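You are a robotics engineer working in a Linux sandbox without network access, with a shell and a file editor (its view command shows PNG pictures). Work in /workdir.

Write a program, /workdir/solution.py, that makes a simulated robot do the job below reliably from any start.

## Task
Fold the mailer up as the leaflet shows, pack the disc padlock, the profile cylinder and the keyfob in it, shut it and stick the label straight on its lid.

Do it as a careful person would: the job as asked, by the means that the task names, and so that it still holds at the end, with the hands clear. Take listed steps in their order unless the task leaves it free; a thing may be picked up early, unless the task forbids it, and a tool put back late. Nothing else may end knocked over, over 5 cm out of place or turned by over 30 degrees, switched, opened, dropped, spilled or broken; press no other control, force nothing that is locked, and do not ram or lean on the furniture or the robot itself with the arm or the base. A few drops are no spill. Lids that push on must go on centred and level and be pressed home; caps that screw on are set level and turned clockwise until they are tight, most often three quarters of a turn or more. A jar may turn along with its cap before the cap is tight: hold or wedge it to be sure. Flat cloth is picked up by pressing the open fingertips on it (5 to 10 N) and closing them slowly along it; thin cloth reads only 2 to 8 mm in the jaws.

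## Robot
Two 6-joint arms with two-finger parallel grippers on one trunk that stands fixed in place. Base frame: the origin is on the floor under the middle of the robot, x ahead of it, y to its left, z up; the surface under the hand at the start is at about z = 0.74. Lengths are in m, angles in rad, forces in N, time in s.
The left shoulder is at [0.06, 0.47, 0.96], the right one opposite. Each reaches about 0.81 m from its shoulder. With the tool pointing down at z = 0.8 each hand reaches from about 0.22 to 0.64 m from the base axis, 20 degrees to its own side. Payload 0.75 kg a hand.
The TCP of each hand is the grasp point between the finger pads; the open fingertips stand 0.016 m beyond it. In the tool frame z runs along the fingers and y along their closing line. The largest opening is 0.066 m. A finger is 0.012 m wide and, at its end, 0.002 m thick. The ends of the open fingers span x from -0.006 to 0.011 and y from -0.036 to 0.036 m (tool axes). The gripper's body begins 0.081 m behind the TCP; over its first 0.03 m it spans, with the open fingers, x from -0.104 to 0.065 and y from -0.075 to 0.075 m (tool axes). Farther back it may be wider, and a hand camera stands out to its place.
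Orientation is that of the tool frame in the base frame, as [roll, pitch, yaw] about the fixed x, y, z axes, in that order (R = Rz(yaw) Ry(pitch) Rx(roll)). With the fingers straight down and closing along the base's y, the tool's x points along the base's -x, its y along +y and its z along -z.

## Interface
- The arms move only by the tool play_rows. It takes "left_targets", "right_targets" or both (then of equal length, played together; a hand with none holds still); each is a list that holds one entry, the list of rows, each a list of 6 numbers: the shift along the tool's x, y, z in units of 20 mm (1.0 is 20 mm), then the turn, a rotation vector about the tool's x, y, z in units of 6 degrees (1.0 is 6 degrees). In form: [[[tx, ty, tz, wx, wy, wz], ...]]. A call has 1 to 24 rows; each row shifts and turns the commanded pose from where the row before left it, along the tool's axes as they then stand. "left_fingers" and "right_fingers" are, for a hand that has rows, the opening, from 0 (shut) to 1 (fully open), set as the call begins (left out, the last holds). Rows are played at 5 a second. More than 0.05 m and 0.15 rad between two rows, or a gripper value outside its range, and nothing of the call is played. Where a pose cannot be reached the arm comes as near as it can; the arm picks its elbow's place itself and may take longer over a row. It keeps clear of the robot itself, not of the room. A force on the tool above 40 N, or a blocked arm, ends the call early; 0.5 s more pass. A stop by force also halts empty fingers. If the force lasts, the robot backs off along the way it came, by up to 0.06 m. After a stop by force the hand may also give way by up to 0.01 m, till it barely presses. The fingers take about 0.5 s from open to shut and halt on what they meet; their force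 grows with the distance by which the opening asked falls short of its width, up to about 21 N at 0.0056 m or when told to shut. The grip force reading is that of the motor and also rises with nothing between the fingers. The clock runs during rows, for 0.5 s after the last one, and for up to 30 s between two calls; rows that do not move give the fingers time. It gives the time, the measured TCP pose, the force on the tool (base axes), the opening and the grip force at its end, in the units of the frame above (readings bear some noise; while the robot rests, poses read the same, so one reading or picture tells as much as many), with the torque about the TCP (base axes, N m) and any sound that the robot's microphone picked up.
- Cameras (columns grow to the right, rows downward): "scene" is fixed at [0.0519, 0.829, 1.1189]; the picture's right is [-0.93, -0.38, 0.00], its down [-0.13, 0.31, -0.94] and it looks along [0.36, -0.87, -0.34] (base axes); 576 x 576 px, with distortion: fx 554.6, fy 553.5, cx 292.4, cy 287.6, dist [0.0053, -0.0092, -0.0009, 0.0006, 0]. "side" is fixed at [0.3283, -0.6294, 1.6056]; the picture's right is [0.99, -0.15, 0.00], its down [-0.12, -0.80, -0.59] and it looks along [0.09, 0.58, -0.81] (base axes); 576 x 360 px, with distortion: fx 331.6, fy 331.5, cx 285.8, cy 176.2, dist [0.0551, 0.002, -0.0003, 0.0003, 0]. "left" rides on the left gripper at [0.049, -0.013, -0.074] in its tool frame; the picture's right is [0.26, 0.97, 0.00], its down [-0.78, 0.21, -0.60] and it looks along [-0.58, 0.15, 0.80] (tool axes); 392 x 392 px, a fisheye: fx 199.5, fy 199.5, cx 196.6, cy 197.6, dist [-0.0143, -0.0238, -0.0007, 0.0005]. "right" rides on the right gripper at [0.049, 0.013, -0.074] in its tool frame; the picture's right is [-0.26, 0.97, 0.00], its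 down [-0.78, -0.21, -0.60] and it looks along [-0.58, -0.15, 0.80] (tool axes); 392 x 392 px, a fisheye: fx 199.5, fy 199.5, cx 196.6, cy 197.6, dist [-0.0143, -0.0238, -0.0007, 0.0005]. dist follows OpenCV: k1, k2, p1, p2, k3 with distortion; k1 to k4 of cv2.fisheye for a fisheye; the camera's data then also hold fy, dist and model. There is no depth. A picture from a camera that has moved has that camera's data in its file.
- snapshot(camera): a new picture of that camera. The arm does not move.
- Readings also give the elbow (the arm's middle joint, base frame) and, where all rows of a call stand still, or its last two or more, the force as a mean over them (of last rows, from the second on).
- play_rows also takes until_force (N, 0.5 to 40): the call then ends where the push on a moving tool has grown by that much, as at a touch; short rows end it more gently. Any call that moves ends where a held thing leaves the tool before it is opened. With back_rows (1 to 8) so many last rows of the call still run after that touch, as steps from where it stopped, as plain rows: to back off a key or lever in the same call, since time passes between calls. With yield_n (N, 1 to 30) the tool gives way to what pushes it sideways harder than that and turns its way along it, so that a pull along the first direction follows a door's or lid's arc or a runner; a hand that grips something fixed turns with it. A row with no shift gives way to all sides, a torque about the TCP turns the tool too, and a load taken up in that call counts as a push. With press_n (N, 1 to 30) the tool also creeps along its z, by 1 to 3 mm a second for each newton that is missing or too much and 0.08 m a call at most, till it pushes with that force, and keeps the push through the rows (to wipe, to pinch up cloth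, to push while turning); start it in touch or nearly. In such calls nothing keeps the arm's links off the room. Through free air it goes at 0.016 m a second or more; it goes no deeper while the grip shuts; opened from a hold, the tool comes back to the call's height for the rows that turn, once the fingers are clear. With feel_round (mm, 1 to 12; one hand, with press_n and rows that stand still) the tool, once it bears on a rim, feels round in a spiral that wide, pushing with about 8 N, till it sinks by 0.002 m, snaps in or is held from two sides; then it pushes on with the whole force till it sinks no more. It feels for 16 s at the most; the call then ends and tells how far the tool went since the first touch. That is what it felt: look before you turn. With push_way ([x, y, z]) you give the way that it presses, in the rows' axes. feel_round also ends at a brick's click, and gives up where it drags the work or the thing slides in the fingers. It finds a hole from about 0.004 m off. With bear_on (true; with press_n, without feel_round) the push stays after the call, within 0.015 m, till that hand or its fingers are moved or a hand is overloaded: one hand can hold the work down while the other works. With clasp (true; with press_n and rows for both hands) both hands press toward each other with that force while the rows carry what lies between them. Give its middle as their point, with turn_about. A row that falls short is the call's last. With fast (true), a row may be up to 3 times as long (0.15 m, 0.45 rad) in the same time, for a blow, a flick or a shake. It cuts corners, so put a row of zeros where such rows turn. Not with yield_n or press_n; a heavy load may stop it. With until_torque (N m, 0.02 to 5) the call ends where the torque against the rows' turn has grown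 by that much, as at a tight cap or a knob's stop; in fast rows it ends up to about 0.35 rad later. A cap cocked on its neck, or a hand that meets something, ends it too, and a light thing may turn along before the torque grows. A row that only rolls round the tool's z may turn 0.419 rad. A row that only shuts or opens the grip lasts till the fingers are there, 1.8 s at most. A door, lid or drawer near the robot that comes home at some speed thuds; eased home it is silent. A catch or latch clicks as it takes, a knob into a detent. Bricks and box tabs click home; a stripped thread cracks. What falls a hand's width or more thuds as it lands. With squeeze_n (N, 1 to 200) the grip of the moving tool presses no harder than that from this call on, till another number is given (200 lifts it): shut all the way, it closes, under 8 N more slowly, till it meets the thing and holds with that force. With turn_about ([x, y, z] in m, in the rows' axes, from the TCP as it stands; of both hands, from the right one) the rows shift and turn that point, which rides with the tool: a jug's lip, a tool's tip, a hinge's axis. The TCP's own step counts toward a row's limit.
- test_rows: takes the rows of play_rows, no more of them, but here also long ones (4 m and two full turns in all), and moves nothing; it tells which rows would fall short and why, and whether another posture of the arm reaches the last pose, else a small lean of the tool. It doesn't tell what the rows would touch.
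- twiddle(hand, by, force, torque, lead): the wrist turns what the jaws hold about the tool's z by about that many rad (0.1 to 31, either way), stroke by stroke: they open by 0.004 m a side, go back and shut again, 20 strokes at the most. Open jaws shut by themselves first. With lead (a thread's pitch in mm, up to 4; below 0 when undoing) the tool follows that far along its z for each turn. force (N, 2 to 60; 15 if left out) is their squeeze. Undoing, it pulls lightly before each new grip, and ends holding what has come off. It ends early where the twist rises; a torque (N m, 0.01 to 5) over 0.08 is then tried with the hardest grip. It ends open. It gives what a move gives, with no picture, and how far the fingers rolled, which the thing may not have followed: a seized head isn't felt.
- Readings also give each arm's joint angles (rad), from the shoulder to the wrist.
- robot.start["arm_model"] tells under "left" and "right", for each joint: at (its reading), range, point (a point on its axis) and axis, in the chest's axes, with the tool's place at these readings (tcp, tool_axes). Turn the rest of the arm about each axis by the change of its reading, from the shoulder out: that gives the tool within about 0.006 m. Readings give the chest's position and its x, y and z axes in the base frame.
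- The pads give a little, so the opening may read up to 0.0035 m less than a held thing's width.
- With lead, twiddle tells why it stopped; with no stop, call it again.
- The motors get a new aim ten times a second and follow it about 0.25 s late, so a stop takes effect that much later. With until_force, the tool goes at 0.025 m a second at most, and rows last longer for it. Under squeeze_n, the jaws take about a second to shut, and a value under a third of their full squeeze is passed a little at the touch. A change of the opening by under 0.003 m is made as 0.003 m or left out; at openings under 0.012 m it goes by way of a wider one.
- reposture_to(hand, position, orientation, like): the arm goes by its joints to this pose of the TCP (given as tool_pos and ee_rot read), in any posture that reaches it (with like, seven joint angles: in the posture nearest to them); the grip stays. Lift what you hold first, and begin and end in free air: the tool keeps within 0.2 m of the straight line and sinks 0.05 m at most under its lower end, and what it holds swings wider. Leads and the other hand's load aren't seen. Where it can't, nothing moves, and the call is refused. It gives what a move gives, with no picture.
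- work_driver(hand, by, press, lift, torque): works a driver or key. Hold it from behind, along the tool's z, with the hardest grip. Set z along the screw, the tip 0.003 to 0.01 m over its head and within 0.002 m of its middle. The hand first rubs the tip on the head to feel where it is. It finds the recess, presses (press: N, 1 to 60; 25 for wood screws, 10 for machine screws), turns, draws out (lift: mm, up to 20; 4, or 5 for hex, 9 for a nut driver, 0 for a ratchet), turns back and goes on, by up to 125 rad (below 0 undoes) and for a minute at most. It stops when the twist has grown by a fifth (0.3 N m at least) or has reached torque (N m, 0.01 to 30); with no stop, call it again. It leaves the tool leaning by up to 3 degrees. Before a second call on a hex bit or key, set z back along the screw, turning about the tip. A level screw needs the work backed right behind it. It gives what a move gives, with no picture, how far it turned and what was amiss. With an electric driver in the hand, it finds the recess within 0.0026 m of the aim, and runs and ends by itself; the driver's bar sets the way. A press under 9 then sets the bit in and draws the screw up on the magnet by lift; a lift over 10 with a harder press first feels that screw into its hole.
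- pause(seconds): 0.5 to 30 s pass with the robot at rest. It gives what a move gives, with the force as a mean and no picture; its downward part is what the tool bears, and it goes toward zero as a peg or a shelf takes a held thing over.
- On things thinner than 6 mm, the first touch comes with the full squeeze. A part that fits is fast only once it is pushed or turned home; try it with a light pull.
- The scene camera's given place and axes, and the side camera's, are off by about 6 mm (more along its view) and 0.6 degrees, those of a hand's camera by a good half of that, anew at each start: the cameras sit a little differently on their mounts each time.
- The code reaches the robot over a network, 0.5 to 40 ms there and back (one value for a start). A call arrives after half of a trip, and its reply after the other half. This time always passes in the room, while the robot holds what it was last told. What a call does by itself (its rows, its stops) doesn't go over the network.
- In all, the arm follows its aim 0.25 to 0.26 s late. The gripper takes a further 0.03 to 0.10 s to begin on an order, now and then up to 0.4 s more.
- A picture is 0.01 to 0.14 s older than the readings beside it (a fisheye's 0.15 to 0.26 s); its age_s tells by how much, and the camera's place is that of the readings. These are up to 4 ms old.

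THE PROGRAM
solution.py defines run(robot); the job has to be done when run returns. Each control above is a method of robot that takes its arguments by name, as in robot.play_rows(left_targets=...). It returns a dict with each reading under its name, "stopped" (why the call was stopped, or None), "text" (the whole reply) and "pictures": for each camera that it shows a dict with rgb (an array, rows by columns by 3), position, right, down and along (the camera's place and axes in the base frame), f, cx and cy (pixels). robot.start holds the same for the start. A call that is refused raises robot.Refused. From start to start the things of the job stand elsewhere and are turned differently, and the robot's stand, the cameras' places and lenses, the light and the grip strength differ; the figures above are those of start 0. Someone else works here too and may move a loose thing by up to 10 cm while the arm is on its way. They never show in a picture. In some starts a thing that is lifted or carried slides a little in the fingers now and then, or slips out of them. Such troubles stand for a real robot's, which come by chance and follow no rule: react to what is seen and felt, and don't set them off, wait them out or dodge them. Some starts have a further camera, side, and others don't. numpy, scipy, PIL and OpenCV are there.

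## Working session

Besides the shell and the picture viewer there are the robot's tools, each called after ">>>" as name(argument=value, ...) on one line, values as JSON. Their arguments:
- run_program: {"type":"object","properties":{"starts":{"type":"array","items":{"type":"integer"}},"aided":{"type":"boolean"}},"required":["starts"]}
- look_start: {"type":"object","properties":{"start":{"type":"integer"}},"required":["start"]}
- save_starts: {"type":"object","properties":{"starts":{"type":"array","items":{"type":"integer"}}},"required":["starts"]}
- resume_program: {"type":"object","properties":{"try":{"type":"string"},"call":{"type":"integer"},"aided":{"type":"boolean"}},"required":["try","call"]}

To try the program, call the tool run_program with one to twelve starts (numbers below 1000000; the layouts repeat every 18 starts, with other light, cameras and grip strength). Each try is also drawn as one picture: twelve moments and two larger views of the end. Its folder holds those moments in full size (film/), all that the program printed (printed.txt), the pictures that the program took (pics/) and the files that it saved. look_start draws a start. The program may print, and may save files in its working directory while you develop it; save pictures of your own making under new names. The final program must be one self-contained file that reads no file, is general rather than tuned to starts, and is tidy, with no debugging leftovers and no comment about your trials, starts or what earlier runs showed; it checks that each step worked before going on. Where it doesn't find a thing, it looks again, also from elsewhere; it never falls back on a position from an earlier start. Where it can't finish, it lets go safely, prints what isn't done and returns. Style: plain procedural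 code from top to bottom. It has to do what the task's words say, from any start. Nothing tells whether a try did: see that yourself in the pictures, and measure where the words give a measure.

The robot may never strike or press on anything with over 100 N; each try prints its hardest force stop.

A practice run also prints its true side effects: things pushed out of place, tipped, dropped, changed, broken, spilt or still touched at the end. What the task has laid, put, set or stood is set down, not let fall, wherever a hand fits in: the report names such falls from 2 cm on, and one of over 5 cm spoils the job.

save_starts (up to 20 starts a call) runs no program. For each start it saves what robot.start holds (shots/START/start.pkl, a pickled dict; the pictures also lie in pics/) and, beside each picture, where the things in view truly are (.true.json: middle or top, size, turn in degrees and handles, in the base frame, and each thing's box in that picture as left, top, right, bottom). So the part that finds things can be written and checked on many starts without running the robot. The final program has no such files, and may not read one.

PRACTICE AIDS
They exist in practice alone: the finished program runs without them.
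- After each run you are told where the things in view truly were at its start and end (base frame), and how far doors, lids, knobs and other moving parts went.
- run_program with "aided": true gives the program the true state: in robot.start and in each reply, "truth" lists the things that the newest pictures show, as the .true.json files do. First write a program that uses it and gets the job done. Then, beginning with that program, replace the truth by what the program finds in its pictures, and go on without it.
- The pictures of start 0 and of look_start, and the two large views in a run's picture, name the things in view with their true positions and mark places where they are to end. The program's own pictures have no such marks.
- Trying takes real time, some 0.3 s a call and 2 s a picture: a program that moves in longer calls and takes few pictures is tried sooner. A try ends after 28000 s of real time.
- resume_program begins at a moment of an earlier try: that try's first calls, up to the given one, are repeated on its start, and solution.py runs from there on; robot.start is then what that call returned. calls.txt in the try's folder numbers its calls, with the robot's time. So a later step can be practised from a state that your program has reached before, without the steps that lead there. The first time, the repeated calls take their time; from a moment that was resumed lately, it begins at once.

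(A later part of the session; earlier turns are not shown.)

```bash
cd /workdir/src; cat g_items.py
```

```text
# ---------------------------------------------------------------- the things to pack
# name: (width across the grip, height, radius of the window it is matched in, least score of a match)

ITEMS = {'disc padlock': (0.057, 0.018, 0.036, 0.5), 'profile cylinder': (0.033, 0.017, 0.043, 0.6), 'keyfob': (0.036, 0.016, 0.038, 0.6)}
VIEWPOINTS = (((0.34, 0.34), (0.53, 0.26), (0.53, 0.46)), ((0.31, 0.16), (0.36, 0.52), (0.55, 0.36)))
PAD = TIP - [0, 0, 0.005]
GROUNDS = ((90, 93, 105), (160, 130, 105))


def drawing(name, u, v, ground):
    """The thing's colours seen from above, at points given in mm along and across it."""
    steel, brass, dark, blue = (175, 175, 175), (195, 150, 65), (60, 60, 70), (60, 105, 200)
    patches = {
        'disc padlock': [(np.hypot(u, v) < 28.6, steel), ((u > 10) & (u < 29) & (abs(v) < 8), ground), (np.hypot(u + 3, v) < 8, brass)],
        'profile cylinder': [((abs(u) < 35) & (abs(v) < 16), brass), ((abs(u) < 5) & (abs(v - 8) < 8), dark)],
        'keyfob': [(np.hypot(np.maximum(abs(u) - 19, 0), np.maximum(abs(v) - 7, 0)) < 11, blue),
                   (np.hypot(abs(u - 8) - 8, v) < 6, steel)]}
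    image = np.full(u.shape + (3,), ground, np.float32)
    for where_so, colour in patches[name]:
        image[where_so] = colour
    return image


def features(image):
    """Warmth of colour, and strength of edges whichever side is the brighter."""
    logs = cv2.GaussianBlur(np.log(image + 25), (0, 0), 0.8)
    slopes = np.sqrt(sum(np.gradient(logs, axis=axis) ** 2 for axis in (0, 1)).sum(2))
    return logs[..., 0] - logs[..., 2], cv2.GaussianBlur(np.tanh(slopes / 0.15), (0, 0), 0.7)


def match_item(name, picture, centre, half, ground, step, yaws):
    """Where around that centre the thing fits best: score (1 at most), x, y and yaw."""
    _, height, radius, _ = ITEMS[name]
    points, local = square(half + radius, step) + centre, square(radius, step)
    image, seen = from_above(picture, points, TABLE + height - 0.001)
    if not seen.any():
        return (0, *centre, 0)
    image[~seen] = np.median(image[seen], 0)
    if name == 'profile cylinder':
        glare = np.clip((image[..., 1] - 215) / 25, 0, 1)
        image[..., 2] = np.minimum(image[..., 2], 255 - 165 * glare)
    window = np.float32(np.linalg.norm(local, axis=2) < radius)
    window /= window.sum()
    found, best = features(image), (0, *centre, 0)
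    spreads = [np.sqrt(abs(cv2.filter2D(f * f, -1, window) - cv2.filter2D(f, -1, window) ** 2) + 0.05 ** 2) for f in found]
    for yaw in yaws:
        u, v = np.moveaxis(local @ turn(yaw * UP)[:2, :2] / MM, -1, 0)
        scores = 0
        for f, spread, wanted in zip(found, spreads, features(drawing(name, u, v, ground))):
            wanted = wanted - (wanted * window).sum()
            scores = scores + cv2.filter2D(f, -1, wanted * window / np.sqrt((wanted ** 2 * window).sum())) / spread / 2
        scores = scores * seen * (abs(points - centre).max(2) <= half)
        best = max(best, (scores.max(), *points[np.unravel_index(scores.argmax(), scores.shape)], yaw))
    return best


def find_item(name, picture, centre, half):
    yaws = np.radians(np.arange(0, 360, 12))
    (_, x, y, yaw), ground = max((match_item(name, picture, centre, half, ground, 0.002, yaws), ground) for ground in GROUNDS)
    return match_item(name, picture, np.array([x, y]), 0.005, ground, 0.001, yaw + np.radians(np.arange(-10, 11, 2)))


def survey(names, attempt=0):
    """Look over the left of the table for these things, from elsewhere at each attempt; notes x, y and yaw of each, or None."""
    best = {name: ITEMS[name][3:] for name in names}
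    for x, y in VIEWPOINTS[attempt % 2]:
        T = pose([x, y, 1.03], rot('y', -10 * (x > 0.5)) @ rot('z', (0, 35, -35)[attempt // 2 % 3]) @ DOWN)
        travel('left', T)
        picture = still_picture('left', T)
        for name in names:
            best[name] = max(best[name], find_item(name, picture, np.array([0.47, 0.32]), 0.34))
    for name in names:
        S['items'][name] = best[name][1:] or None
    trace('survey', best) #dbg


def grip_height(name, tilt):
    return 0.009 + ITEMS[name][0] / 2 * np.sin(np.radians(abs(tilt)))


def within_reach(T):
    """Whether the left arm gets to this pose, and back from it, without being stretched or near its limits."""
    q = true_joints('left', T, np.array([0.3, 0.5, 1.5, 0, 1, np.arctan2(T[1, 0], -T[0, 0])]))[0]
    reached = [true_joints('left', P, q) for P in (T, drawn_back(T, 0.08))]
    return all(miss < 0.001 and q[1] < 1.15 and q[2] > 0.45 and q[4] > 0.25 and abs(q[5]) < 2.8 for q, miss in reached)


def grasp_for(name):
    """The most upright grip across the thing that the left arm reaches, clear of the leaflet and best leant away from the fisheye."""
    (x, y, yaw), choices = S['items'][name], []
    for heading in range(0, 360, 45 if name == 'disc padlock' else 180):
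        for lean in range(24, -49, -8):
            for tilt in (0, 7, -7) + (14, -14) * (name != 'disc padlock'):
                R = rot('z', np.degrees(yaw) + heading) @ rot('x', tilt) @ rot('y', lean) @ DOWN
                T = placed(R, np.array([x, y, TABLE + grip_height(name, tilt)]), PAD)
                palm = apply(T, np.concatenate(PALM[:4]))
                cost = abs(lean) + 30 * (lean < 8) + 2 * abs(tilt) + 10 * (heading % 180 > 0)
                cost += 400 * max(0, (palm[:, 0] - 0.4 * (palm[:, 2] - TABLE))[palm[:, 1] < 0.24].max(initial=0) - 0.62)
                choices.append((cost + 1000 * (palm[:, 0].min() < 0.19 and palm[:, 2].min() < 0.845), len(choices), T, lean))
    for _, _, T, lean in sorted(choices):
        if within_reach(T):
            return T, lean
    return None, None


def draw_closer(name):
    """Slide a thing that lies too far off for a grip towards the shoulder, under the shut fingertips."""
    shoulder, stops = S['arm']['left']['point'][0][:2], []
    away = S['items'][name][:2] - shoulder
    for distance in min(np.linalg.norm(away) - 0.008, 0.74) - np.array([0, 0.04, 0.08]):
        R = turn(UP * np.arctan2(away[1], away[0])) @ rot('y', np.interp(distance, (0.66, 0.74), (-28, -53))) @ DOWN
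        stops.append(placed(R, np.r_[shoulder + unit(away) * distance, TABLE + ITEMS[name][1]], leading(R, -UP)))
    travel('left', nudge(stops[1], UP * 0.06))
    go({'left': nudge(stops[0], UP * 0.012)}, {'left': 0})
    go({'left': stops[:1] + [(T, -UP * 7) for T in stops]}, step=0.008)
    let_go('left')


def holds(name):
    return abs(width('left') - ITEMS[name][0]) < 0.008


def pick(name):
    """Look at the thing from close by, follow it if it has been moved, and lift it; gives the hand's lean, or None."""
    looked = None
    for _ in range(4):
        T, lean = grasp_for(name)
        if T is None:
            return draw_closer(name)
        if looked is not None and (np.linalg.norm(gap(looked, T).reshape(2, 3), axis=1) < [0.02, 0.5]).all():
            break
        travel('left', drawn_back(T, 0.08))
        picture, noted, looked = still_picture('left', drawn_back(T, 0.065)), S['items'][name], T
        score, *S['items'][name] = find_item(name, picture, np.array(noted[:2]), 0.12)
        trace('pick', name, score, noted, lean) #dbg
        if score < ITEMS[name][3]:
            return None
    else:
        return None
    go({'left': [drawn_back(T, 0.05), drawn_back(T, 0.025)]}, {'left': ITEMS[name][0] + 0.018})
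    if go({'left': T}, step=0.008):
        go({'left': T}, {'left': 0}, rest=4)
    if holds(name) and go({'left': drawn_back(T, 0.035)}, step=0.015) and holds(name):
        return lean
    go({'left': aim('left')}, {'left': OPENING}, rest=2)
    go({'left': drawn_back(T, 0.08)})


def carry(name, stops):
    """Take the thing along straight lines, the hand turning as its joints allow; False where it has slipped out."""
    start, q, path = aim('left'), S['q']['left'], []
    for T in stops:
        end = posture('left', T)
        for t in np.linspace(0, 1, int(abs(end - q).max() / 0.3) + 2)[1:]:
            path.append(pose(blend(start, T, t)[:3, 3], true_pose('left', q + t * (end - q))[:3, :3]))
        start, q = T, end
    return go({'left': path}) and holds(name)


def set_down(name, T):
    """Lower the thing till it bears, open a little and draw back; False where it was lost before."""
    go({'left': [drawn_back(T, 0.012)]}, step=0.015)
    go({'left': (T, -UP * 4)}, step=0.004, rest=1)
    held = holds(name)
    go({'left': aim('left')}, {'left': ITEMS[name][0] + 0.005}, rest=2)
    go({'left': [T, drawn_back(T, 0.025)]}, step=0.008)
    return held


def out_of_the_way(x, y):
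    return y > max(0.31, 0.46 - 0.7 * max(0, x - 0.42))


def in_mailer(x, y):
    return (abs(apply(inv(box()), [x, y, TABLE])[:2]) < [0.05, 0.085]).all()


def park(name, lean):
    """Set the held thing down at the table's left, clear of the others."""
    others = np.array([place[:2] for other, place in S['items'].items() if place and other != name]).reshape(-1, 2)
    spots = [(x, y) for x in np.arange(0.32, 0.55, 0.02) for y in np.arange(0.4, 0.55, 0.02) if out_of_the_way(x, y - 0.045)]
    spots.sort(key=lambda p: np.linalg.norm(p - aim('left')[:2, 3]) + 20 * np.maximum(0, 0.11 - np.linalg.norm(others - p, axis=1)).sum())
    for (x, y), heading in itertools.product(spots, (0, -45, -90)):
        T = placed(rot('z', heading) @ rot('y', lean) @ DOWN, np.array([x, y, TABLE + grip_height(name, 0)]), PAD)
        if within_reach(T):
            break
    done = carry(name, [drawn_back(T, 0.035)]) and set_down(name, T)
    go({'left': drawn_back(aim('left'), 0.055)})
    S['items'][name] = (x, y, np.radians(heading))
    return done


def pack(name, lean):
    """Set the held thing into the mailer; beside a wall the hand tilts inward, so that its fingers keep off the wall's top."""
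    if lean < 8:
        return park(name, lean)
    y, tilt = {'profile cylinder': (-59, -14), 'keyfob': (53, 14), 'disc padlock': (-3, 0)}[name]
    R = box()[:3, :3] @ rot('x', tilt) @ rot('y', -lean) @ rot('z', 180) @ DOWN
    T = placed(R, spot('left', 4, y, 3) + UP * grip_height(name, tilt), PAD)
    x, y, _ = apply(inv(box()), aim('left')[:3, 3]) / MM
    stops = [pose(spot('left', x, 330, 55), aim('left')[:3, :3])] * bool(x > 0 and y < 330)
    stops += [placed(rot('z', swing) @ R, spot('left', -10, y, z))
              for swing, y, z in ((50, 330, 40), (30, 240, 40), (15, 170, 92), (0, 100, 92))]
    if not carry(name, stops + [drawn_back(T, 0.088)]):
        return False
    held = set_down(name, T)
    go({'left': drawn_back(T, 0.1)})
    score, *S['items'][name] = find_item(name, still_picture('left', drawn_back(T, 0.11)), T[:2, 3], 0.02)
    trace('packed', name, score) #dbg
    return score > (0.3 if held else 0.5)


def move_item(name, deliver, is_there):
    """Pick the thing up and deliver it; where it is missed or lost, look for it again."""
    stand_by('right')
    for attempt in range(8):
        if attempt:
            survey([name], attempt)
        if S['items'][name]:
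            if is_there(*S['items'][name][:2]):
                return True
            lean = pick(name)
            if lean is not None and deliver(name, lean) and is_there(*S['items'][name][:2]):
                return True
    return False


def clear_room():
    """Move the things to pack out of the space that folding needs."""
    survey(list(ITEMS))
    order = sorted(ITEMS, key=lambda name: -(S['items'][name] or (0, 0))[1])
    return all(move_item(name, park, out_of_the_way) for name in order)
```

```bash
cd /workdir/src; cat a_geo.py b_model.py c_arm.py
```

```text
import itertools

import cv2
import numpy as np
from scipy.spatial.transform import Rotation

HANDS = ('left', 'right')
SIDE = {'left': 1, 'right': -1}
OTHER = {'left': 'right', 'right': 'left'}
TABLE = 0.74
CARD = 0.003
MM = 0.001
UP = np.array([0.0, 0.0, 1.0])
S = {}


# ---------------------------------------------------------------- geometry

def turn(vector):
    return cv2.Rodrigues(np.asarray(vector, float))[0]


def rot(axis, degrees):
    return turn(np.radians(degrees) * np.eye(3)['xyz'.index(axis)])


def rotvec(R):
    return Rotation.from_matrix(R).as_rotvec()


def pose(p, R=np.eye(3)):
    T = np.eye(4)
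    T[:3, :3], T[:3, 3] = R, p
    return T


def inv(T):
    return pose(-T[:3, :3].T @ T[:3, 3], T[:3, :3].T)


def apply(T, points):
    return np.asarray(points) @ T[:3, :3].T + T[:3, 3]


def gap(A, B):
    """Shift and turn from pose A to pose B, in base axes."""
    return np.r_[B[:3, 3] - A[:3, 3], rotvec(B[:3, :3] @ A[:3, :3].T)]


def nudge(T, step):
    step = np.r_[step, np.zeros(6 - len(step))]
    return pose(T[:3, 3] + step[:3], turn(step[3:]) @ T[:3, :3])


def blend(A, B, t):
    return nudge(A, t * gap(A, B))


def unit(v):
    return v / (np.linalg.norm(v, axis=-1, keepdims=True) + 1e-12)


def nearest_rotation(M):
    u, _, v = np.linalg.svd(M)
    return u @ v


def inside(polygon, points):
    hit = np.zeros(points.shape[:-1], bool)
    x, y = points[..., 0], points[..., 1]
    for a, b in zip(polygon, np.roll(polygon, -1, 0)):
        if a[1] != b[1]:
            hit ^= ((a[1] > y) != (b[1] > y)) & (x < a[0] + (y - a[1]) * (b[0] - a[0]) / (b[1] - a[1]))
    return hit


# ---------------------------------------------------------------- the mailer
# Its frame lies under the middle of the base, x towards the lid, y to the left. Outlines are in mm on the flat blank.

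def mirror_x(points):
    return [(-x, y) for x, y in points[::-1]]


def mirror_y(points):
    return [(x, -y) for x, y in points[::-1]]


def make_panels():
    """name: (parent, point on the crease, axis of the crease, outline)"""
    ear = [(65, 100), (127, 100), (124.4, 133.8), (110.7, 158.4), (68.5, 158.4), (65, 155)]
    wing = [(131.5, 92), (243, 92), (222, 150.6), (183, 150.6), (165.5, 139.7), (149, 126), (137.3, 110.5)]
    tuck = [(309.6, 70), (306.3, 78.3), (300.5, 84.7), (290, 88), (248.3, 88)]
    front = [(-61.5, 100), (-128.5, 100), (-128.5, 12), (-120, 8)]
    panels = {
        'base': (None, (0, 0), (0, 0), [(-61.5, -103.2), (61.5, -103.2), (61.5, 103.2), (-61.5, 103.2)]),
        'back': ('base', (61.5, 0), (0, -1), [(61.5, -100), (128.6, -100), (128.6, 100), (61.5, 100)]),
        'front': ('base', (-61.5, 0), (0, 1), front + [(-117.5, 0)] + mirror_y(front)),
        'lid': ('back', (128.6, 0), (0, -1), [(128.6, -92), (248.3, -92), (248.3, 92), (128.6, 92)]),
        'tuck': ('lid', (248.3, 0), (0, -1), tuck + mirror_y(tuck)),
    }
    for side, s in SIDE.items():
        for name, parent, y, outline in (
                ('outer wall', 'base', 103.2, [(-62.6, 103.2), (62.6, 103.2), (62.6, 172), (-62.6, 172)]),
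                ('wall top', side + ' outer wall', 170.2, [(-58.4, 170.2), (58.4, 170.2), (58.4, 177), (-58.4, 177)]),
                ('inner wall', side + ' wall top', 177, [(-58.4, 177), (58.4, 177), (55.4, 243), (-55.4, 243)]),
                ('back ear', 'back', 100, ear), ('front ear', 'front', 100, mirror_x(ear)), ('wing', 'lid', 92, wing)):
            panels[side + ' ' + name] = (parent, (0, s * y), (s, 0), outline if s > 0 else mirror_y(outline))
    return {n: (parent, np.r_[point, 0] * MM, np.r_[axis, 0.0], np.array(outline) * MM)
            for n, (parent, point, axis, outline) in panels.items()}


PANELS = make_panels()
NAMES = list(PANELS)
SLOTS = np.array([(x, y) for x in (-32.3, 32.3) for y in (-97.5, 97.5)]) * MM

# What is estimated: per arm six joint offsets and a shift of its foot, the mailer's x, y and yaw, and its fold angles.
OFFSETS = {'left': slice(0, 6), 'right': slice(9, 15)}
FOOT = {'left': slice(6, 9), 'right': slice(15, 18)}
PLACE = slice(18, 21)
FOLD = {name: 21 + i for i, name in enumerate(NAMES)}


def box():
    x, y, yaw = S['x'][PLACE]
    return pose([x, y, TABLE], turn(yaw * UP))


def angle(name):
    return float(np.degrees(S['x'][FOLD[name]]))


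def panel_frames(changed={}):
    """For each panel, the pose that takes points of the flat blank's middle plane to the base frame."""
    frames = {}
    for name, (parent, point, axis, _) in PANELS.items():
        R = turn(np.radians(changed.get(name, angle(name))) * axis)
        frames[name] = frames[parent] @ pose(point - R @ point, R) if parent else box() @ pose(UP * CARD / 2)
    return frames


def believe(index, value, spread):
    S['x'][index] = value
    S['P'][index, :] = S['P'][:, index] = 0
    S['P'][index, index] = np.diag(np.square(spread)) if np.ndim(spread) else spread ** 2


def expect(name, degrees, spread):
    believe(FOLD[name], np.radians(degrees), np.radians(spread))


def may_have_slid(distance):
    S['P'][PLACE, PLACE] += np.diag([distance, distance, distance / 0.12]) ** 2


# ---------------------------------------------------------------- the arms
# The joints are soft, so each command is set ahead of the aim by what friction, weight and a wanted push take up.

USED = [0, 1, 3, 4, 5, 6]
RUB = np.array([2.4, 3.0, 3.0, 2.3, 3.8, 3.0]) / 1000
RUB_PER_LOAD = np.array([0, 1.25, 1.1, 2.5, 0, 0]) / 1000
SAG = np.array([0, 2.05, 2.0, 9.2, 4.5, 5.0]) / 1000
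STIFFNESS = np.array([43, 265, 227, 78, 37, 10.4])
DOWN = np.diag([-1.0, 1.0, -1.0])
TIP = np.array([4, 0, 16]) * MM
OPENING = 0.066
NO_FORCE = np.zeros(3)


def learn_arm(model):
    shoulder_height = UP * S['now']['chest position'][2]
    return {'at': np.array(model['at'])[USED], 'range': np.array(model['range'])[USED],
            'point': np.array(model['point'])[USED] + shoulder_height, 'axis': unit(np.array(model['axis'])[USED]),
            'tool': pose(model['tcp'] + shoulder_height, nearest_rotation(np.array(model['tool_axes']).T))}


def forward(hand, q):
    """Tool pose, its Jacobian and the joints' places."""
    arm, T, points, axes = S['arm'][hand], np.eye(4), [], []
    for point, axis, change in zip(arm['point'], arm['axis'], q - arm['at']):
        points.append(apply(T, point))
        axes.append(T[:3, :3] @ axis)
        R = turn(axis * change)
        T = T @ pose(point - R @ point, R)
    T, points, axes = T @ arm['tool'], np.array(points), np.array(axes)
    return T, np.r_[np.cross(axes, T[:3, 3] - points).T, axes.T], points


def inverse(hand, T, q):
    """Joint angles near q for the pose T, and by how much they miss it."""
    limits = S['arm'][hand]['range']
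    for _ in range(40):
        A, J, _ = forward(hand, q)
        miss = gap(A, T)
        if np.abs(miss).max() < 2e-5:
            break
        step = np.linalg.solve(J.T @ J + 1e-5 * np.eye(6), J.T @ miss)
        q = np.clip(q + step * min(1, 0.4 / np.abs(step).max()), limits[:, 0], limits[:, 1])
    return q, np.linalg.norm(miss[:3]) + 0.1 * np.linalg.norm(miss[3:])


def weight_torques(hand, q):
    T, J, points = forward(hand, q)
    torques = np.zeros(6)
    for centre, count, weight in ((points[2], 2, 7.85), (points[4], 4, 6.87), (apply(T, [-0.01, 0, -0.1]), 6, 8.83)):
        torques[:count] += weight * np.cross(J[3:, :count].T, centre - points[:count]) @ UP * -1
    return torques


def reading(hand):
    return pose(S['now'][hand + '_tool_pos'], Rotation.from_euler('xyz', S['now'][hand + '_ee_rot']).as_matrix())


def read_joints(hand):
    return inverse(hand, reading(hand), np.array(S['now'][hand + '_joint angles'])[USED])[0]


def width(hand):
    return S['now'][hand + '_gripper_width']


def true_pose(hand, q):
    return nudge(forward(hand, q + S['x'][OFFSETS[hand]])[0], S['x'][FOOT[hand]])


def true_joints(hand, T, q):
    offsets = S['x'][OFFSETS[hand]]
    q, miss = inverse(hand, nudge(T, -S['x'][FOOT[hand]]), q + offsets)
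    return q - offsets, miss


def where(hand):
    return true_pose(hand, read_joints(hand))


def aim(hand):
    return true_pose(hand, S['q'][hand])


def take_over(hand, commanded=None):
    """Go on from where the hand stands, with its command at this pose; after a stop, at one that just holds it there."""
    q = S['q'][hand] = read_joints(hand)
    torques = weight_torques(hand, q)
    commanded = forward(hand, q - SAG * torques)[0] if commanded is None else commanded
    lead = inverse(hand, commanded, q)[0] + SAG * torques - q
    S['commanded'][hand], S['force'][hand] = commanded, NO_FORCE
    S['way'][hand] = np.clip(lead / (RUB + RUB_PER_LOAD * abs(torques)), -1, 1)


def repose(hand, q, halvings=2):
    """Go to a posture by the joints, in shorter moves where it is refused; False where the robot stopped short."""
    T = forward(hand, q)[0]
    trace('repose', hand, q) #dbg
    try:
        S['now'] = S['robot'].reposture_to(hand=hand, position=T[:3, 3].tolist(), like=np.insert(q, 2, 0).tolist(),
                                           orientation=Rotation.from_matrix(T[:3, :3]).as_euler('xyz').tolist())
    except S['robot'].Refused:
        import sys; note('refused', hand, q, sys.exc_info()[1]) #dbg
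        return halvings > 0 and all(repose(hand, stop, halvings - 1) for stop in ((S['q'][hand] + q) / 2, q))
    trace('played') #dbg
    take_over(hand, None if S['now']['stopped'] else T)
    return not S['now']['stopped']


def posture(hand, T, bend=1):
    """Joint angles for a pose, with the wrist bent down (1) or up (-1)."""
    found = []
    for twist in (-2, 0, 2):
        for roll in (-2, 0, 2):
            q, miss = true_joints(hand, T, np.array([0.6, 0.5, 1.7, twist, 0.8 * bend, roll]))
            found.append((round(miss, 3), q[4] * bend < 0, tuple(q)))
    return np.array(min(found)[2])


def column(hand, q):
    """Postures that lead from this one up, till the hand is clear of the standing lid; drawn in where the arm is too short."""
    T, _, points = forward(hand, q)
    rise, postures, inward = max(0, 1.29 - points[4][2]), [q], unit((points[1] - points[4]) * [1, 1, 0])
    for height in np.linspace(0, rise, int(rise / 0.13) + 2)[1:]:
        for distance in np.arange(0, 0.2, 0.02):
            q, miss = inverse(hand, nudge(T, UP * height + inward * distance), postures[-1])
            if miss < 0.001 and q[2] > 0.5:
                postures.append(q)
                break
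    return postures


def withdraw(hand):
    for q in column(hand, S['q'][hand])[1:]:
        repose(hand, q)


def travel(hand, T, bend=1):
    """Go to a pose in free air by the joints; longer ways lead up, across and down."""
    postures = column(hand, posture(hand, T, bend))
    if abs(postures[0] - S['q'][hand]).max() < 0.3 and repose(hand, postures[0]):
        return
    for _ in range(2):
        withdraw(hand)
        if all(repose(hand, q) for q in postures[::-1]):
            return
    raise RuntimeError('the way of the %s arm is blocked' % hand)


def stand_by(hand):
    travel(hand, pose([0.36, SIDE[hand] * 0.3, 1.0], DOWN))


def subdivide(paths, step, turn_step):
    """Cut the hands' paths of (pose, force) into equally many steps."""
    count = max(len(path) for path in paths.values())
    paths = {hand: path + path[-1:] * (count - len(path)) for hand, path in paths.items()}
    fine = {hand: [] for hand in paths}
    for k in range(1, count):
        pairs = {hand: (*path[k - 1], *path[k]) for hand, path in paths.items()}
        changes = [np.r_[gap(A, B), g - f].reshape(3, 3) for A, f, B, g in pairs.values()]
        n = max(1, int(np.ceil((np.linalg.norm(changes, axis=2) / [step, turn_step, 2.5]).max())))
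        for hand, (A, f, B, g) in pairs.items():
            fine[hand] += [(blend(A, B, t), f + t * (g - f)) for t in np.arange(1, n + 1) / n]
    return fine


def row(A, B):
    D = inv(A) @ B
    return np.r_[D[:3, 3] / 0.02, np.degrees(rotvec(D[:3, :3])) / 6].tolist()


def command_for(hand, T, force):
    """The next command on the hand's way, for it to be at T and push with that force at its fingertips."""
    q, miss = true_joints(hand, T, S['q'][hand])
    trace('reach', hand, T, q, miss) #dbg
    torques, J = weight_torques(hand, q), forward(hand, q + S['x'][OFFSETS[hand]])[1]
    S['way'][hand] = np.clip(S['way'][hand] + (q - S['q'][hand]) / 0.001, -1, 1)
    S['q'][hand], S['force'][hand] = q, force
    push = J.T @ np.r_[force, np.cross(T[:3, :3] @ TIP, force)] / STIFFNESS
    return forward(hand, q + S['way'][hand] * (RUB + RUB_PER_LOAD * abs(torques)) - SAG * torques + push)[0]


def go(paths, fingers={}, step=0.03, rest=0, **options):
    """Move the hands along their paths of true poses, or of (pose, force); False where the robot stopped short."""
    paths = {hand: [(aim(hand), S['force'][hand])] + [point if isinstance(point, tuple) else (point, NO_FORCE)
                                                      for point in (path if isinstance(path, list) else [path])]
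             for hand, path in paths.items()}
    commands = {hand: [(T, NO_FORCE) for T in [S['commanded'][hand]] + [command_for(hand, *point) for point in path]]
                for hand, path in subdivide(paths, step, 0.11).items()}
    commands = {hand: [S['commanded'][hand]] + [T for T, _ in path + path[-1:] * rest]
                for hand, path in subdivide(commands, 0.049, 0.148).items()}
    for first in range(0, len(next(iter(commands.values()))) - 1, 24):
        arguments = dict(options)
        for hand, path in commands.items():
            part = path[first:first + 25]
            arguments[hand + '_targets'] = [[row(A, B) for A, B in zip(part, part[1:])]]
            S['commanded'][hand] = part[-1]
            if hand in fingers:
                arguments[hand + '_fingers'] = float(np.clip(fingers[hand] / OPENING, 0, 1))
        S['now'] = S['robot'].play_rows(**arguments)
        S['clicks'] += S['now']['text'].count('click')
        trace('played') #dbg
        if S['now']['stopped'] or 'out of reach' in S['now']['text']:
            for hand in HANDS:
                take_over(hand)
            return False
    return True


def facing(hand, heading=0, back=0, out=0):
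    """Fingers down, the camera looking to the lid (heading 0) or across the mailer (90), the wrist leant back and out."""
    s = SIDE[hand]
    return box()[:3, :3] @ rot('x', -s * out) @ rot('y', -back) @ rot('z', -s * heading) @ DOWN


def spot(hand, x, y, z):
    """A point in mm in the mailer's frame, y counted towards that hand's side."""
    return apply(box(), np.array([x, SIDE[hand] * y, z]) * MM)


def placed(R, target, point=TIP):
    return pose(target - R @ point, R)
```

```bash
cd /workdir/src; cat d_see.py; cat j_main.py
```

```text
# ---------------------------------------------------------------- the hand cameras

def block(*layers):
    """Corners of a convex part from layers (z, x from, x to, y from, y to) in mm."""
    return np.array([(x, y, z) for z, x0, x1, y0, y1 in layers for x in (x0, x1) for y in (y0, y1)]) * MM


FINGER = [block((16, -1.5, 9.5, 0, 1), (-36, -20, 20, 5, 23)),
          block((-36, -20, 20, 5, 23), (-44, -24, 27.5, 6, 27), (-56, -28, 28.5, 7, 27), (-70, -24, 22, 7, 27))]
FINGER_EDGES = [((9.1, 0.37, 16), (15.6, 14.13, -16), -1, 16), ((6.6, 0, 16), (1.55, 0, 16), 1, 4),
                ((-2.6, 0.4, 11.5), (-21.25, 5.57, -40), 1, 16)]
PALM = [block((-66, -25, 35, -72, 72), (-95, -35, 38, -72, 72)), block((-88, -98, -62, -22, 22), (-130, -106, -66, -22, 22)),
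        block((-110, -70, 0, -15, 15), (-130, -70, 0, -15, 15)), block((-68, 38, 60, -27, 27), (-92, 35, 65, -27, 27)),
        block((-95, -24, 24, -24, 24), (-230, -24, 24, -24, 24))]


def finger_parts(opening):
    return [(part + [0, opening / 2, 0]) * [1, s, 1] for part in FINGER for s in (1, -1)]


def camera_pose(picture):
    return pose(picture['position'], nearest_rotation(np.stack([picture[k] for k in ('right', 'down', 'along')], 1)))


def pixels(picture, camera, points):
    Q = apply(inv(camera), points)
    radius, k = np.hypot(Q[..., 0], Q[..., 1]) + 1e-12, picture['dist']
    t = np.minimum(np.arctan2(radius, Q[..., 2]), 1.5)
    scale = t * (1 + k[0] * t ** 2 + k[1] * t ** 4 + k[2] * t ** 6 + k[3] * t ** 8) / radius
    return Q[..., :2] * scale[..., None] * [picture['f'], picture['fy']] + [picture['cx'], picture['cy']]


def sample(image, uv):
    flat = uv.reshape(1, -1, 2).astype(np.float32)
    parts = [cv2.remap(image, flat[:, i:i + 30000], None, cv2.INTER_LINEAR)[0] for i in range(0, flat.shape[1], 30000)]
    return np.concatenate(parts).reshape(uv.shape[:-1] + image.shape[2:])


def picture_of(hand):
    picture = dict(S['robot'].snapshot(camera=hand)['pictures'][hand])
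    picture.update(hand=hand, q=read_joints(hand), opening=width(hand),
                   other=(read_joints(OTHER[hand]), width(OTHER[hand])))
    S['mount'].setdefault(hand, inv(reading(hand)) @ camera_pose(picture))
    trace('picture', picture) #dbg
    return picture


def camera_of(picture):
    return true_pose(picture['hand'], picture['q']) @ S['mount'][picture['hand']]


def clear_view(picture):
    """Mask of the pixels that neither hand hides."""
    hand, mask = picture['hand'], np.zeros(picture['rgb'].shape[:2], np.uint8)
    cv2.circle(mask, (int(picture['cx']), int(picture['cy'])), 205, 1, -1)
    mask[352:] = 0
    other = inv(true_pose(hand, picture['q'])) @ true_pose(OTHER[hand], picture['other'][0])
    parts = finger_parts(picture['opening']) + [apply(other, part) for part in finger_parts(picture['other'][1]) + PALM]
    t = np.linspace(0, 1, 5)[:, None, None, None]
    for part in parts:
        uv = pixels(picture, S['mount'][hand], (part[:, None] * t + part[None] * (1 - t)).reshape(-1, 3))
        if (np.linalg.norm(uv - [picture['cx'], picture['cy']], axis=1) < 215).any():
            cv2.fillConvexPoly(mask, cv2.convexHull(uv.astype(np.int32)), 0)
    return cv2.erode(mask, np.ones((7, 7), np.uint8), borderValue=0)


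def warmth_and_shade(picture):
    """Two images, each relative to the light nearby: red over blue, which is high on card, and brightness."""
    image = cv2.GaussianBlur(picture['rgb'].astype(np.float32), (0, 0), 0.7)
    light = cv2.GaussianBlur(image.mean(2), (0, 0), 12) + 20
    return 150 * (image[..., 0] - 0.85 * image[..., 2]) / light, 150 * image.mean(2) / light


def find_edges(image, mask, uv, normals, reach, either_way=False):
    """How far along its normal each point has the image's best fall, and how strong that is."""
    steps = np.arange(-reach - 1.5, reach + 1.6, 0.5)
    line = uv[:, None] + steps[:, None] * normals[:, None]
    values = sample(image, line)
    fall, steps = (values[:, :-4] - values[:, 4:]) * sample(mask, line)[:, 2:-2], steps[2:-2]
    fall = abs(fall) if either_way else fall
    k = (fall * np.exp(-0.5 * (steps / reach) ** 2))[:, 1:-1].argmax(1) + 1
    before, best, after = (fall[np.arange(len(k)), k + i] for i in (-1, 0, 1))
    offsets = steps[k] + np.clip(0.25 * (after - before) / np.maximum(2 * best - before - after, 1e-3), -0.5, 0.5)
    return offsets, np.where(abs(offsets) < reach, best, 0)


def across(picture, camera, points, tangents):
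    """Pixels of points on edges, the edges' normals there, and how a point's motion moves it along that normal."""
    uv = pixels(picture, camera, points)
    slopes = np.stack([pixels(picture, camera, points + step * 1e-5) - uv for step in np.eye(3)], -1) / 1e-5
    along = np.einsum('nij,nj->ni', slopes, tangents)
    normals = unit(np.c_[along[:, 1], -along[:, 0]])
    return uv, normals, np.einsum('ni,nij->nj', normals, slopes)


def robust_step(J, offsets, prior, away, noise):
    """Least squares step that shrugs off stray edges; 'away' is how far the estimate already lies from the prior's mean."""
    step = np.zeros(J.shape[1])
    for scale in (4, 2, 1, 1):
        weights = 1 / (1 + ((offsets - J @ step) / (noise * scale)) ** 2) / (2 * noise) ** 2
        normal = (J.T * weights) @ J
        covariance = np.linalg.solve(np.eye(len(step)) + prior @ normal, prior)
        step = covariance @ (J.T @ (weights * (offsets + J @ away))) - away
    return step, covariance


def fit_mount(hand, pictures):
    """Find how the camera sits on the hand from the outline of its own fingers against the card."""
    given, shift = S['mount'][hand], np.zeros(6)
    for reach in (20, 12, 8, 5, 3, 2):
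        camera, rows, offsets = nudge(given, shift), [], []
        for picture in pictures:
            image = cv2.GaussianBlur(-picture['rgb'][..., 0].astype(np.float32), (0, 0), 0.7)
            for s in (1, -1):
                for a, b, sign, count in FINGER_EDGES:
                    a, b = ((np.array(p) * MM + [0, picture['opening'] / 2, 0]) * [1, s, 1] for p in (a, b))
                    points = np.linspace(a, b, count + 1)[1:]
                    uv, normals, slopes = across(picture, camera, points, np.tile(-s * sign * (b - a), (count, 1)))
                    found, strength = find_edges(image, np.ones(image.shape, np.uint8), uv, normals, reach)
                    rows.append(-np.c_[slopes, np.cross(points - camera[:3, 3], slopes)][strength > 35])
                    offsets.append(found[strength > 35])
        prior = np.diag([0.004] * 3 + [0.004] * 3) ** 2
        shift += robust_step(np.concatenate(rows), np.concatenate(offsets), prior, shift, max(0.25, reach / 8))[0]
    S['mount'][hand] = nudge(given, shift)


def make_rim():
    """Points along the panels' outlines and the slots: panel, place, outward normal, and whether it is a slot."""
    rim = []
    for i, name in enumerate(NAMES):
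        outline = PANELS[name][3]
        for a, b in zip(outline, np.roll(outline, -1, 0)):
            count, along = max(1, int(np.linalg.norm(b - a) / 0.004)), unit(b - a)
            rim += [np.r_[i, a + (b - a) * (k + 0.5) / count, along[1], -along[0], 0] for k in range(count)]
    for slot in SLOTS:
        for s in (1, -1):
            rim += [np.r_[0, slot + [x * MM, s * 0.0024], 0, -s, 1] for x in (-9, -4.5, 0, 4.5, 9)]
            rim += [np.r_[0, slot + [s * 0.0128, 0], -s, 0, 1]] * 2
    return np.array(rim)


RIM = make_rim()
WIDE = (25, 13, 8, 5, 3, 2)


def card_along(frames, eye, points, own):
    """How far from the eye, as a share of the way to each point, the first panel other than the point's own lies."""
    nearest = np.full(len(points), np.inf)
    for i, name in enumerate(NAMES):
        back = inv(frames[name])
        start, ends = apply(back, eye), apply(back, points)
        for face in (-CARD / 2, CARD / 2):
            share = (start[2] - face) / (start[2] - ends[:, 2] + 1e-12)
            hit = (share > 0) & (own != i) & inside(PANELS[name][3], start + share[:, None] * (ends - start))
            nearest[hit] = np.minimum(nearest[hit], share[hit])
    return nearest


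def visible_edges(eye):
    """The mailer's edges as seen from the eye: panel, point, direction (card on its one side), and whether card lies behind."""
    frames, own, slot = panel_frames(), RIM[:, 0].astype(int), RIM[:, 5] > 0
    T = np.array([frames[name] for name in NAMES])[own]
    points = T[:, :3, 3] + np.einsum('nij,nj->ni', T[:, :3, :2], RIM[:, 1:3])
    outward = np.einsum('nij,nj->ni', T[:, :3, :2], RIM[:, 3:5])
    near_face = T[:, :3, 2] * np.sign(((eye - points) * T[:, :3, 2]).sum(1))[:, None]
    far_edge = (((points - eye) * outward).sum(1) > 0) | slot
    tangents = np.cross(outward, near_face)
    points = points + near_face * np.where(far_edge, CARD / 2, -CARD / 2)[:, None]
    distance = np.linalg.norm(points - eye, axis=1)
    beside = unit(np.cross(eye - points, tangents))
    hidden = card_along(frames, eye, points, own) < 1 - 0.005 / distance
    behind = (np.minimum(*(card_along(frames, eye, points + beside * k, own) for k in (0.0012, 0.004))) - 1) * distance
    keep = ~hidden & (slot | (behind > 0.012))
    return own[keep], points[keep], tangents[keep], (np.isfinite(behind) & ~slot)[keep]


def fit_mailer(picture, reaches):
    """Correct the arm's, the mailer's and the folds' estimates by one picture; gives the share of the edges that fit."""
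    hand, count = picture['hand'], len(S['x'])
    (warmth, shade), mask = warmth_and_shade(picture), clear_view(picture)
    start, wobble = S['x'].copy(), np.zeros(6)
    prior = np.diag(np.r_[np.zeros(count), [0.0008] * 3, [0.003] * 3] ** 2)
    prior[:count, :count] = S['P']
    for reach in reaches:
        camera, frames = nudge(camera_of(picture), wobble), panel_frames()
        own, points, tangents, on_card = visible_edges(camera[:3, 3])
        uv, normals, slopes = across(picture, camera, points, tangents)
        offsets, strength = np.where(on_card, find_edges(shade, mask, uv, normals, reach, True), find_edges(warmth, mask, uv, normals, reach))
        seen = sample(mask, uv) > 0
        J = np.zeros((len(points), count + 6))
        J[:, count:] = -np.c_[slopes, np.cross(points - camera[:3, 3], slopes)]
        T, joint_motion, _ = forward(hand, picture['q'] + S['x'][OFFSETS[hand]])
        J[:, OFFSETS[hand]] = -np.c_[slopes, np.cross(points - T[:3, 3], slopes)] @ joint_motion
        J[:, FOOT[hand]] = -slopes
        J[:, PLACE] = np.c_[slopes[:, :2], np.cross(points - box()[:3, 3], slopes)[:, 2]]
        for i, name in enumerate(NAMES):
            while name != 'base':
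                parent, point, axis, _ = PANELS[name]
                arms = points[own == i] - apply(frames[name], point)
                J[own == i, FOLD[name]] = np.cross(arms, slopes[own == i]) @ frames[name][:3, :3] @ axis
                name = parent
        good = seen & (strength > np.where(on_card, 5, 9))
        step, covariance = robust_step(J[good], offsets[good], prior, np.r_[S['x'] - start, wobble], max(0.4, reach / 6))
        S['x'] += step[:count]
        wobble += step[count:]
    S['P'] = (covariance + covariance.T)[:count, :count] / 2
    fits = good & (abs(offsets - J @ step) < 1.2)
    trace('fit', picture, uv, seen, fits, on_card, mask, wobble) #dbg
    picture['fits'] = {name: fits[seen & (abs(J[:, FOLD[name]]) > 5)] for name in NAMES}
    return fits[seen & ~on_card].mean() if (seen & ~on_card).any() else 0.0


def square(half, step):
    ticks = np.arange(-round(half / step), round(half / step) + 1) * step
    return np.stack(np.meshgrid(ticks, ticks, indexing='ij'), -1)


def from_above(picture, points, z):
    """The picture's colours at these points of a level plane, and whether they are in sight."""
    uv = pixels(picture, camera_of(picture), np.dstack([points, np.full(points.shape[:2], z)]))
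    return sample(picture['rgb'].astype(np.float32), uv), sample(clear_view(picture), uv) > 0


def covered(picture, outlines):
    """Mask, at half the picture's size, of what these flat outlines cover."""
    camera, mask = camera_of(picture), np.zeros(np.array(picture['rgb'].shape[:2]) // 2, np.uint8)
    for outline in outlines:
        rim = np.linspace(outline, np.roll(outline, -1, 0), 8, endpoint=False, axis=1).reshape(-1, 3)
        cv2.fillPoly(mask, [np.int32((pixels(picture, camera, rim) - 0.5) * 8)], 1, shift=4)
    return mask


def silhouette(picture):
    return covered(picture, [PANELS[name][3] @ T[:3, :2].T + T[:3, 3] for name, T in panel_frames().items()])


def card_votes(picture):
    """For each pixel over the table: 1 where card is seen, -1 where something else is, 0 where it is out of sight."""
    logs = cv2.resize(np.log(picture['rgb'] + np.float32(10)), None, fx=0.5, fy=0.5, interpolation=cv2.INTER_AREA)
    warmth = logs[..., 0] - logs[..., 2]
    seen = covered(picture, [np.array([(0.05, -0.6, TABLE), (0.75, -0.6, TABLE), (0.75, 0.6, TABLE), (0.05, 0.6, TABLE)])])
    seen &= clear_view(picture)[::2, ::2]
    return np.where(warmth > np.percentile(warmth[seen > 0], 12) + 0.23, 1, -1) * seen


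def search_mailer(pictures, turns):
    """Move the mailer's estimate to where its silhouette matches best, setting out from each of these turns."""
    votes, start, found = [card_votes(picture) for picture in pictures], S['x'][PLACE].copy(), []

    def rated(place):
        S['x'][PLACE] = place
        return (sum((seen * silhouette(picture)).sum() for seen, picture in zip(votes, pictures)), *place)

    for degrees in turns:
        best = rated(start + [0, 0, np.radians(degrees)])
        for step in (0.032, 0.016, 0.008, 0.004):
            moves = np.r_[np.eye(3), -np.eye(3)] * [step, step, step * 5]
            while (better := max(rated(best[1:] + move) for move in moves))[0] > best[0]:
                best = better
        found.append(best)
    believe(PLACE, max(found)[1:], [0.02, 0.02, 0.08])


def still_picture(hand, T):
    go({hand: T}, {hand: OPENING}, rest=2)
    return picture_of(hand)


def fit_best(picture, reaches, least=0.5, name='base', choices=()):
    """Fit the mailer to the picture, trying these other folds where the panel isn't found; forget it where too little fits."""
    before, results = (S['x'], S['P']), []
    for changed in ({}, *choices):
        S['x'], S['P'] = (part.copy() for part in before)
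        for panel, degrees in changed.items():
            expect(panel, degrees, 10)
        share = fit_mailer(picture, WIDE if changed else reaches)
        fits = picture['fits'][name]
        trace('share', picture['hand'], share, changed, fits) #dbg
        results.append((share + (fits.sum() + 2) / (len(fits) + 12), share, picture['fits'], S['x'], S['P']))
        if not changed and share >= 0.75 and fits.sum() >= 0.5 * len(fits):
            break
    _, share, picture['fits'], *after = max(results, key=lambda result: result[0])
    S['x'], S['P'] = after if share >= least else before
    return share >= least


def look(hand, x=-25, y=200, z=110, name='base', choices=(), far=False):
    """Measure the mailer from beside it; where it isn't as it was left, search for it, and from higher up."""
    for index in FOLD.values():
        if S['P'][index, index] > 0:
            S['P'][index, index] += np.radians(3) ** 2
    may_have_slid(0.006)
    for attempt in range(3):
        T = placed(facing(hand, 90, -5, 0), spot(hand, x, y + 25 * attempt, z + 60 * attempt))
        travel(hand, T)
        picture = still_picture(hand, T)
        if attempt:
            search_mailer([picture], (-20, 0, 20))
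        if fit_best(picture, WIDE if far or attempt else WIDE[1:], 0.65 - 0.1 * attempt, name, choices):
            return picture
    raise RuntimeError('the mailer is not seen in the shape it should have')


def calibrate():
    """Find the flat blank, and by its outline how the cameras sit and how far the arms' readings are off."""
    for height, y in ((0.99, 0.17), (1.05, 0.22)):
        for hand in sorted(HANDS, key=lambda hand: SIDE[hand] * reading(hand)[1, 3]):
            repose(hand, posture(hand, pose([0.33, SIDE[hand] * y, height], DOWN)))
        S['x'][PLACE] = 0.3, 0, 0
        search_mailer([picture_of(hand) for hand in HANDS], range(-45, 46, 15))
        go({hand: pose([0.36, s * 0.3, 0.95], DOWN) for hand, s in SIDE.items()})
        if all([calibrate_arm(hand) for hand in HANDS]):
            return True
    return False


def calibrate_arm(hand):
    middle, s, pictures = box()[:3, 3], SIDE[hand], []
    middle[1] = s * max(s * middle[1], -0.07)
    for x, y, z, heading, out, opening in ((80, 50, 190, 0, 10, 66), (100, 100, 150, 90, 0, 66), (60, 130, 80, 90, 30, 33), (60, 160, 80, 0, 35, 66)):
        T = pose(middle + np.array([x, s * y, z]) * MM, box()[:3, :3].T @ facing(hand, heading, 0, out))
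        go({hand: T}, {hand: opening * MM}, rest=2)
        pictures.append(picture_of(hand))
    go({hand: [nudge(T, UP * 0.05), pose([0.38, s * 0.25, 0.92], DOWN)]})
    fit_mount(hand, pictures)
    return sum(fit_best(picture, WIDE[1:] if k > 1 else (30, *WIDE)) for k, picture in enumerate(pictures)) >= 3


def begin(robot):
    spread = np.r_[np.radians([1, 0.4, 0.4, 3, 2, 2.5]), 0.008, 0.004, 0.001]
    S.update(robot=robot, now=robot.start, q={}, commanded={}, way={}, force={}, mount={}, items={}, clicks=0,
             x=np.zeros(21 + len(NAMES)), P=np.diag(np.r_[spread, spread, np.zeros(3 + len(NAMES))] ** 2))
    S['arm'] = {hand: learn_arm(robot.start['arm_model'][hand]) for hand in HANDS}
    for hand in HANDS:
        take_over(hand)


# ---------------------------------------------------------------- the job

def slide_forward():
    """Make room in front of the blank; turn it away from the feeder where that stands close."""
    label = find_label()
    x, y, _ = apply(label, [-LABEL[0] / 2, LABEL[1] / 2, 0]) if label is not None else (0, 0, 0)
    return slide_to((0.39, 0.095, -0.09) if x < 0.425 and y > -0.265 else (0.39, 0.085, 0), (-25, 178), 0, -25)


STEPS = [
    ('finding the blank', calibrate),
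    ('clearing room to fold', clear_room),
    ('squaring the blank up', slide_to, (0.305, 0.05, 0), (95, 135), 10, 110),
    ('raising the back wall', fold, raise_back_wall, 'left', 'back', 69),
    ('sliding the blank forward', slide_forward),
    ('folding the left back ear', fold, fold_back_ear, 'left', 'left back ear', 78),
    ('folding the right back ear', fold, fold_back_ear, 'right', 'right back ear', 78),
    ('raising the front wall', fold, raise_front_wall, 'left', 'front', 74),
    ('folding the left front ear', fold, fold_front_ear, 'left', 'left front ear', 78),
    ('folding the right front ear', fold, fold_front_ear, 'right', 'right front ear', 78),
    ('lifting the left side', fold, start_side, 'left', 'left outer wall', 29),
    ('rolling the left side in', lock_side, 'left'),
    ('lifting the right side', fold, start_side, 'right', 'right outer wall', 29),
    ('rolling the right side in', lock_side, 'right'),
    ('packing the profile cylinder', move_item, 'profile cylinder', pack, in_mailer),
    ('packing the keyfob', move_item, 'keyfob', pack, in_mailer),
    ('packing the disc padlock', move_item, 'disc padlock', pack, in_mailer),
    ('folding the right wing', fold, fold_wing, 'right', 'right wing', 88),
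    ('folding the left wing', fold, fold_wing, 'left', 'left wing', 88),
    ('shutting the lid', shut_lid),
    ('sticking the label on', stick_label),
]


def clear_hands():
    for hand in HANDS:
        go({hand: where(hand)}, {hand: min(OPENING, width(hand) + 0.02)}, rest=2, squeeze_n=200)
        withdraw(hand)


def run(robot):
    begin(robot)
    first = restore() #dbg
    for number, (what, step, *arguments) in enumerate(STEPS):
        if number < first: continue #dbg
        if number >= globals().get('LAST', 99): break #dbg
        mark(str(number)) #dbg
        try:
            trouble = None if step(*arguments) else 'it did not work'
        except (RuntimeError, robot.Refused) as error:
            trouble = error
        if trouble:
            print('Stopped at %s: %s. Not done: %s.' % (what, trouble, ', '.join(later[0] for later in STEPS[number:])))
            break
    dump() #dbg
    clear_hands()
    summary() #dbg
```

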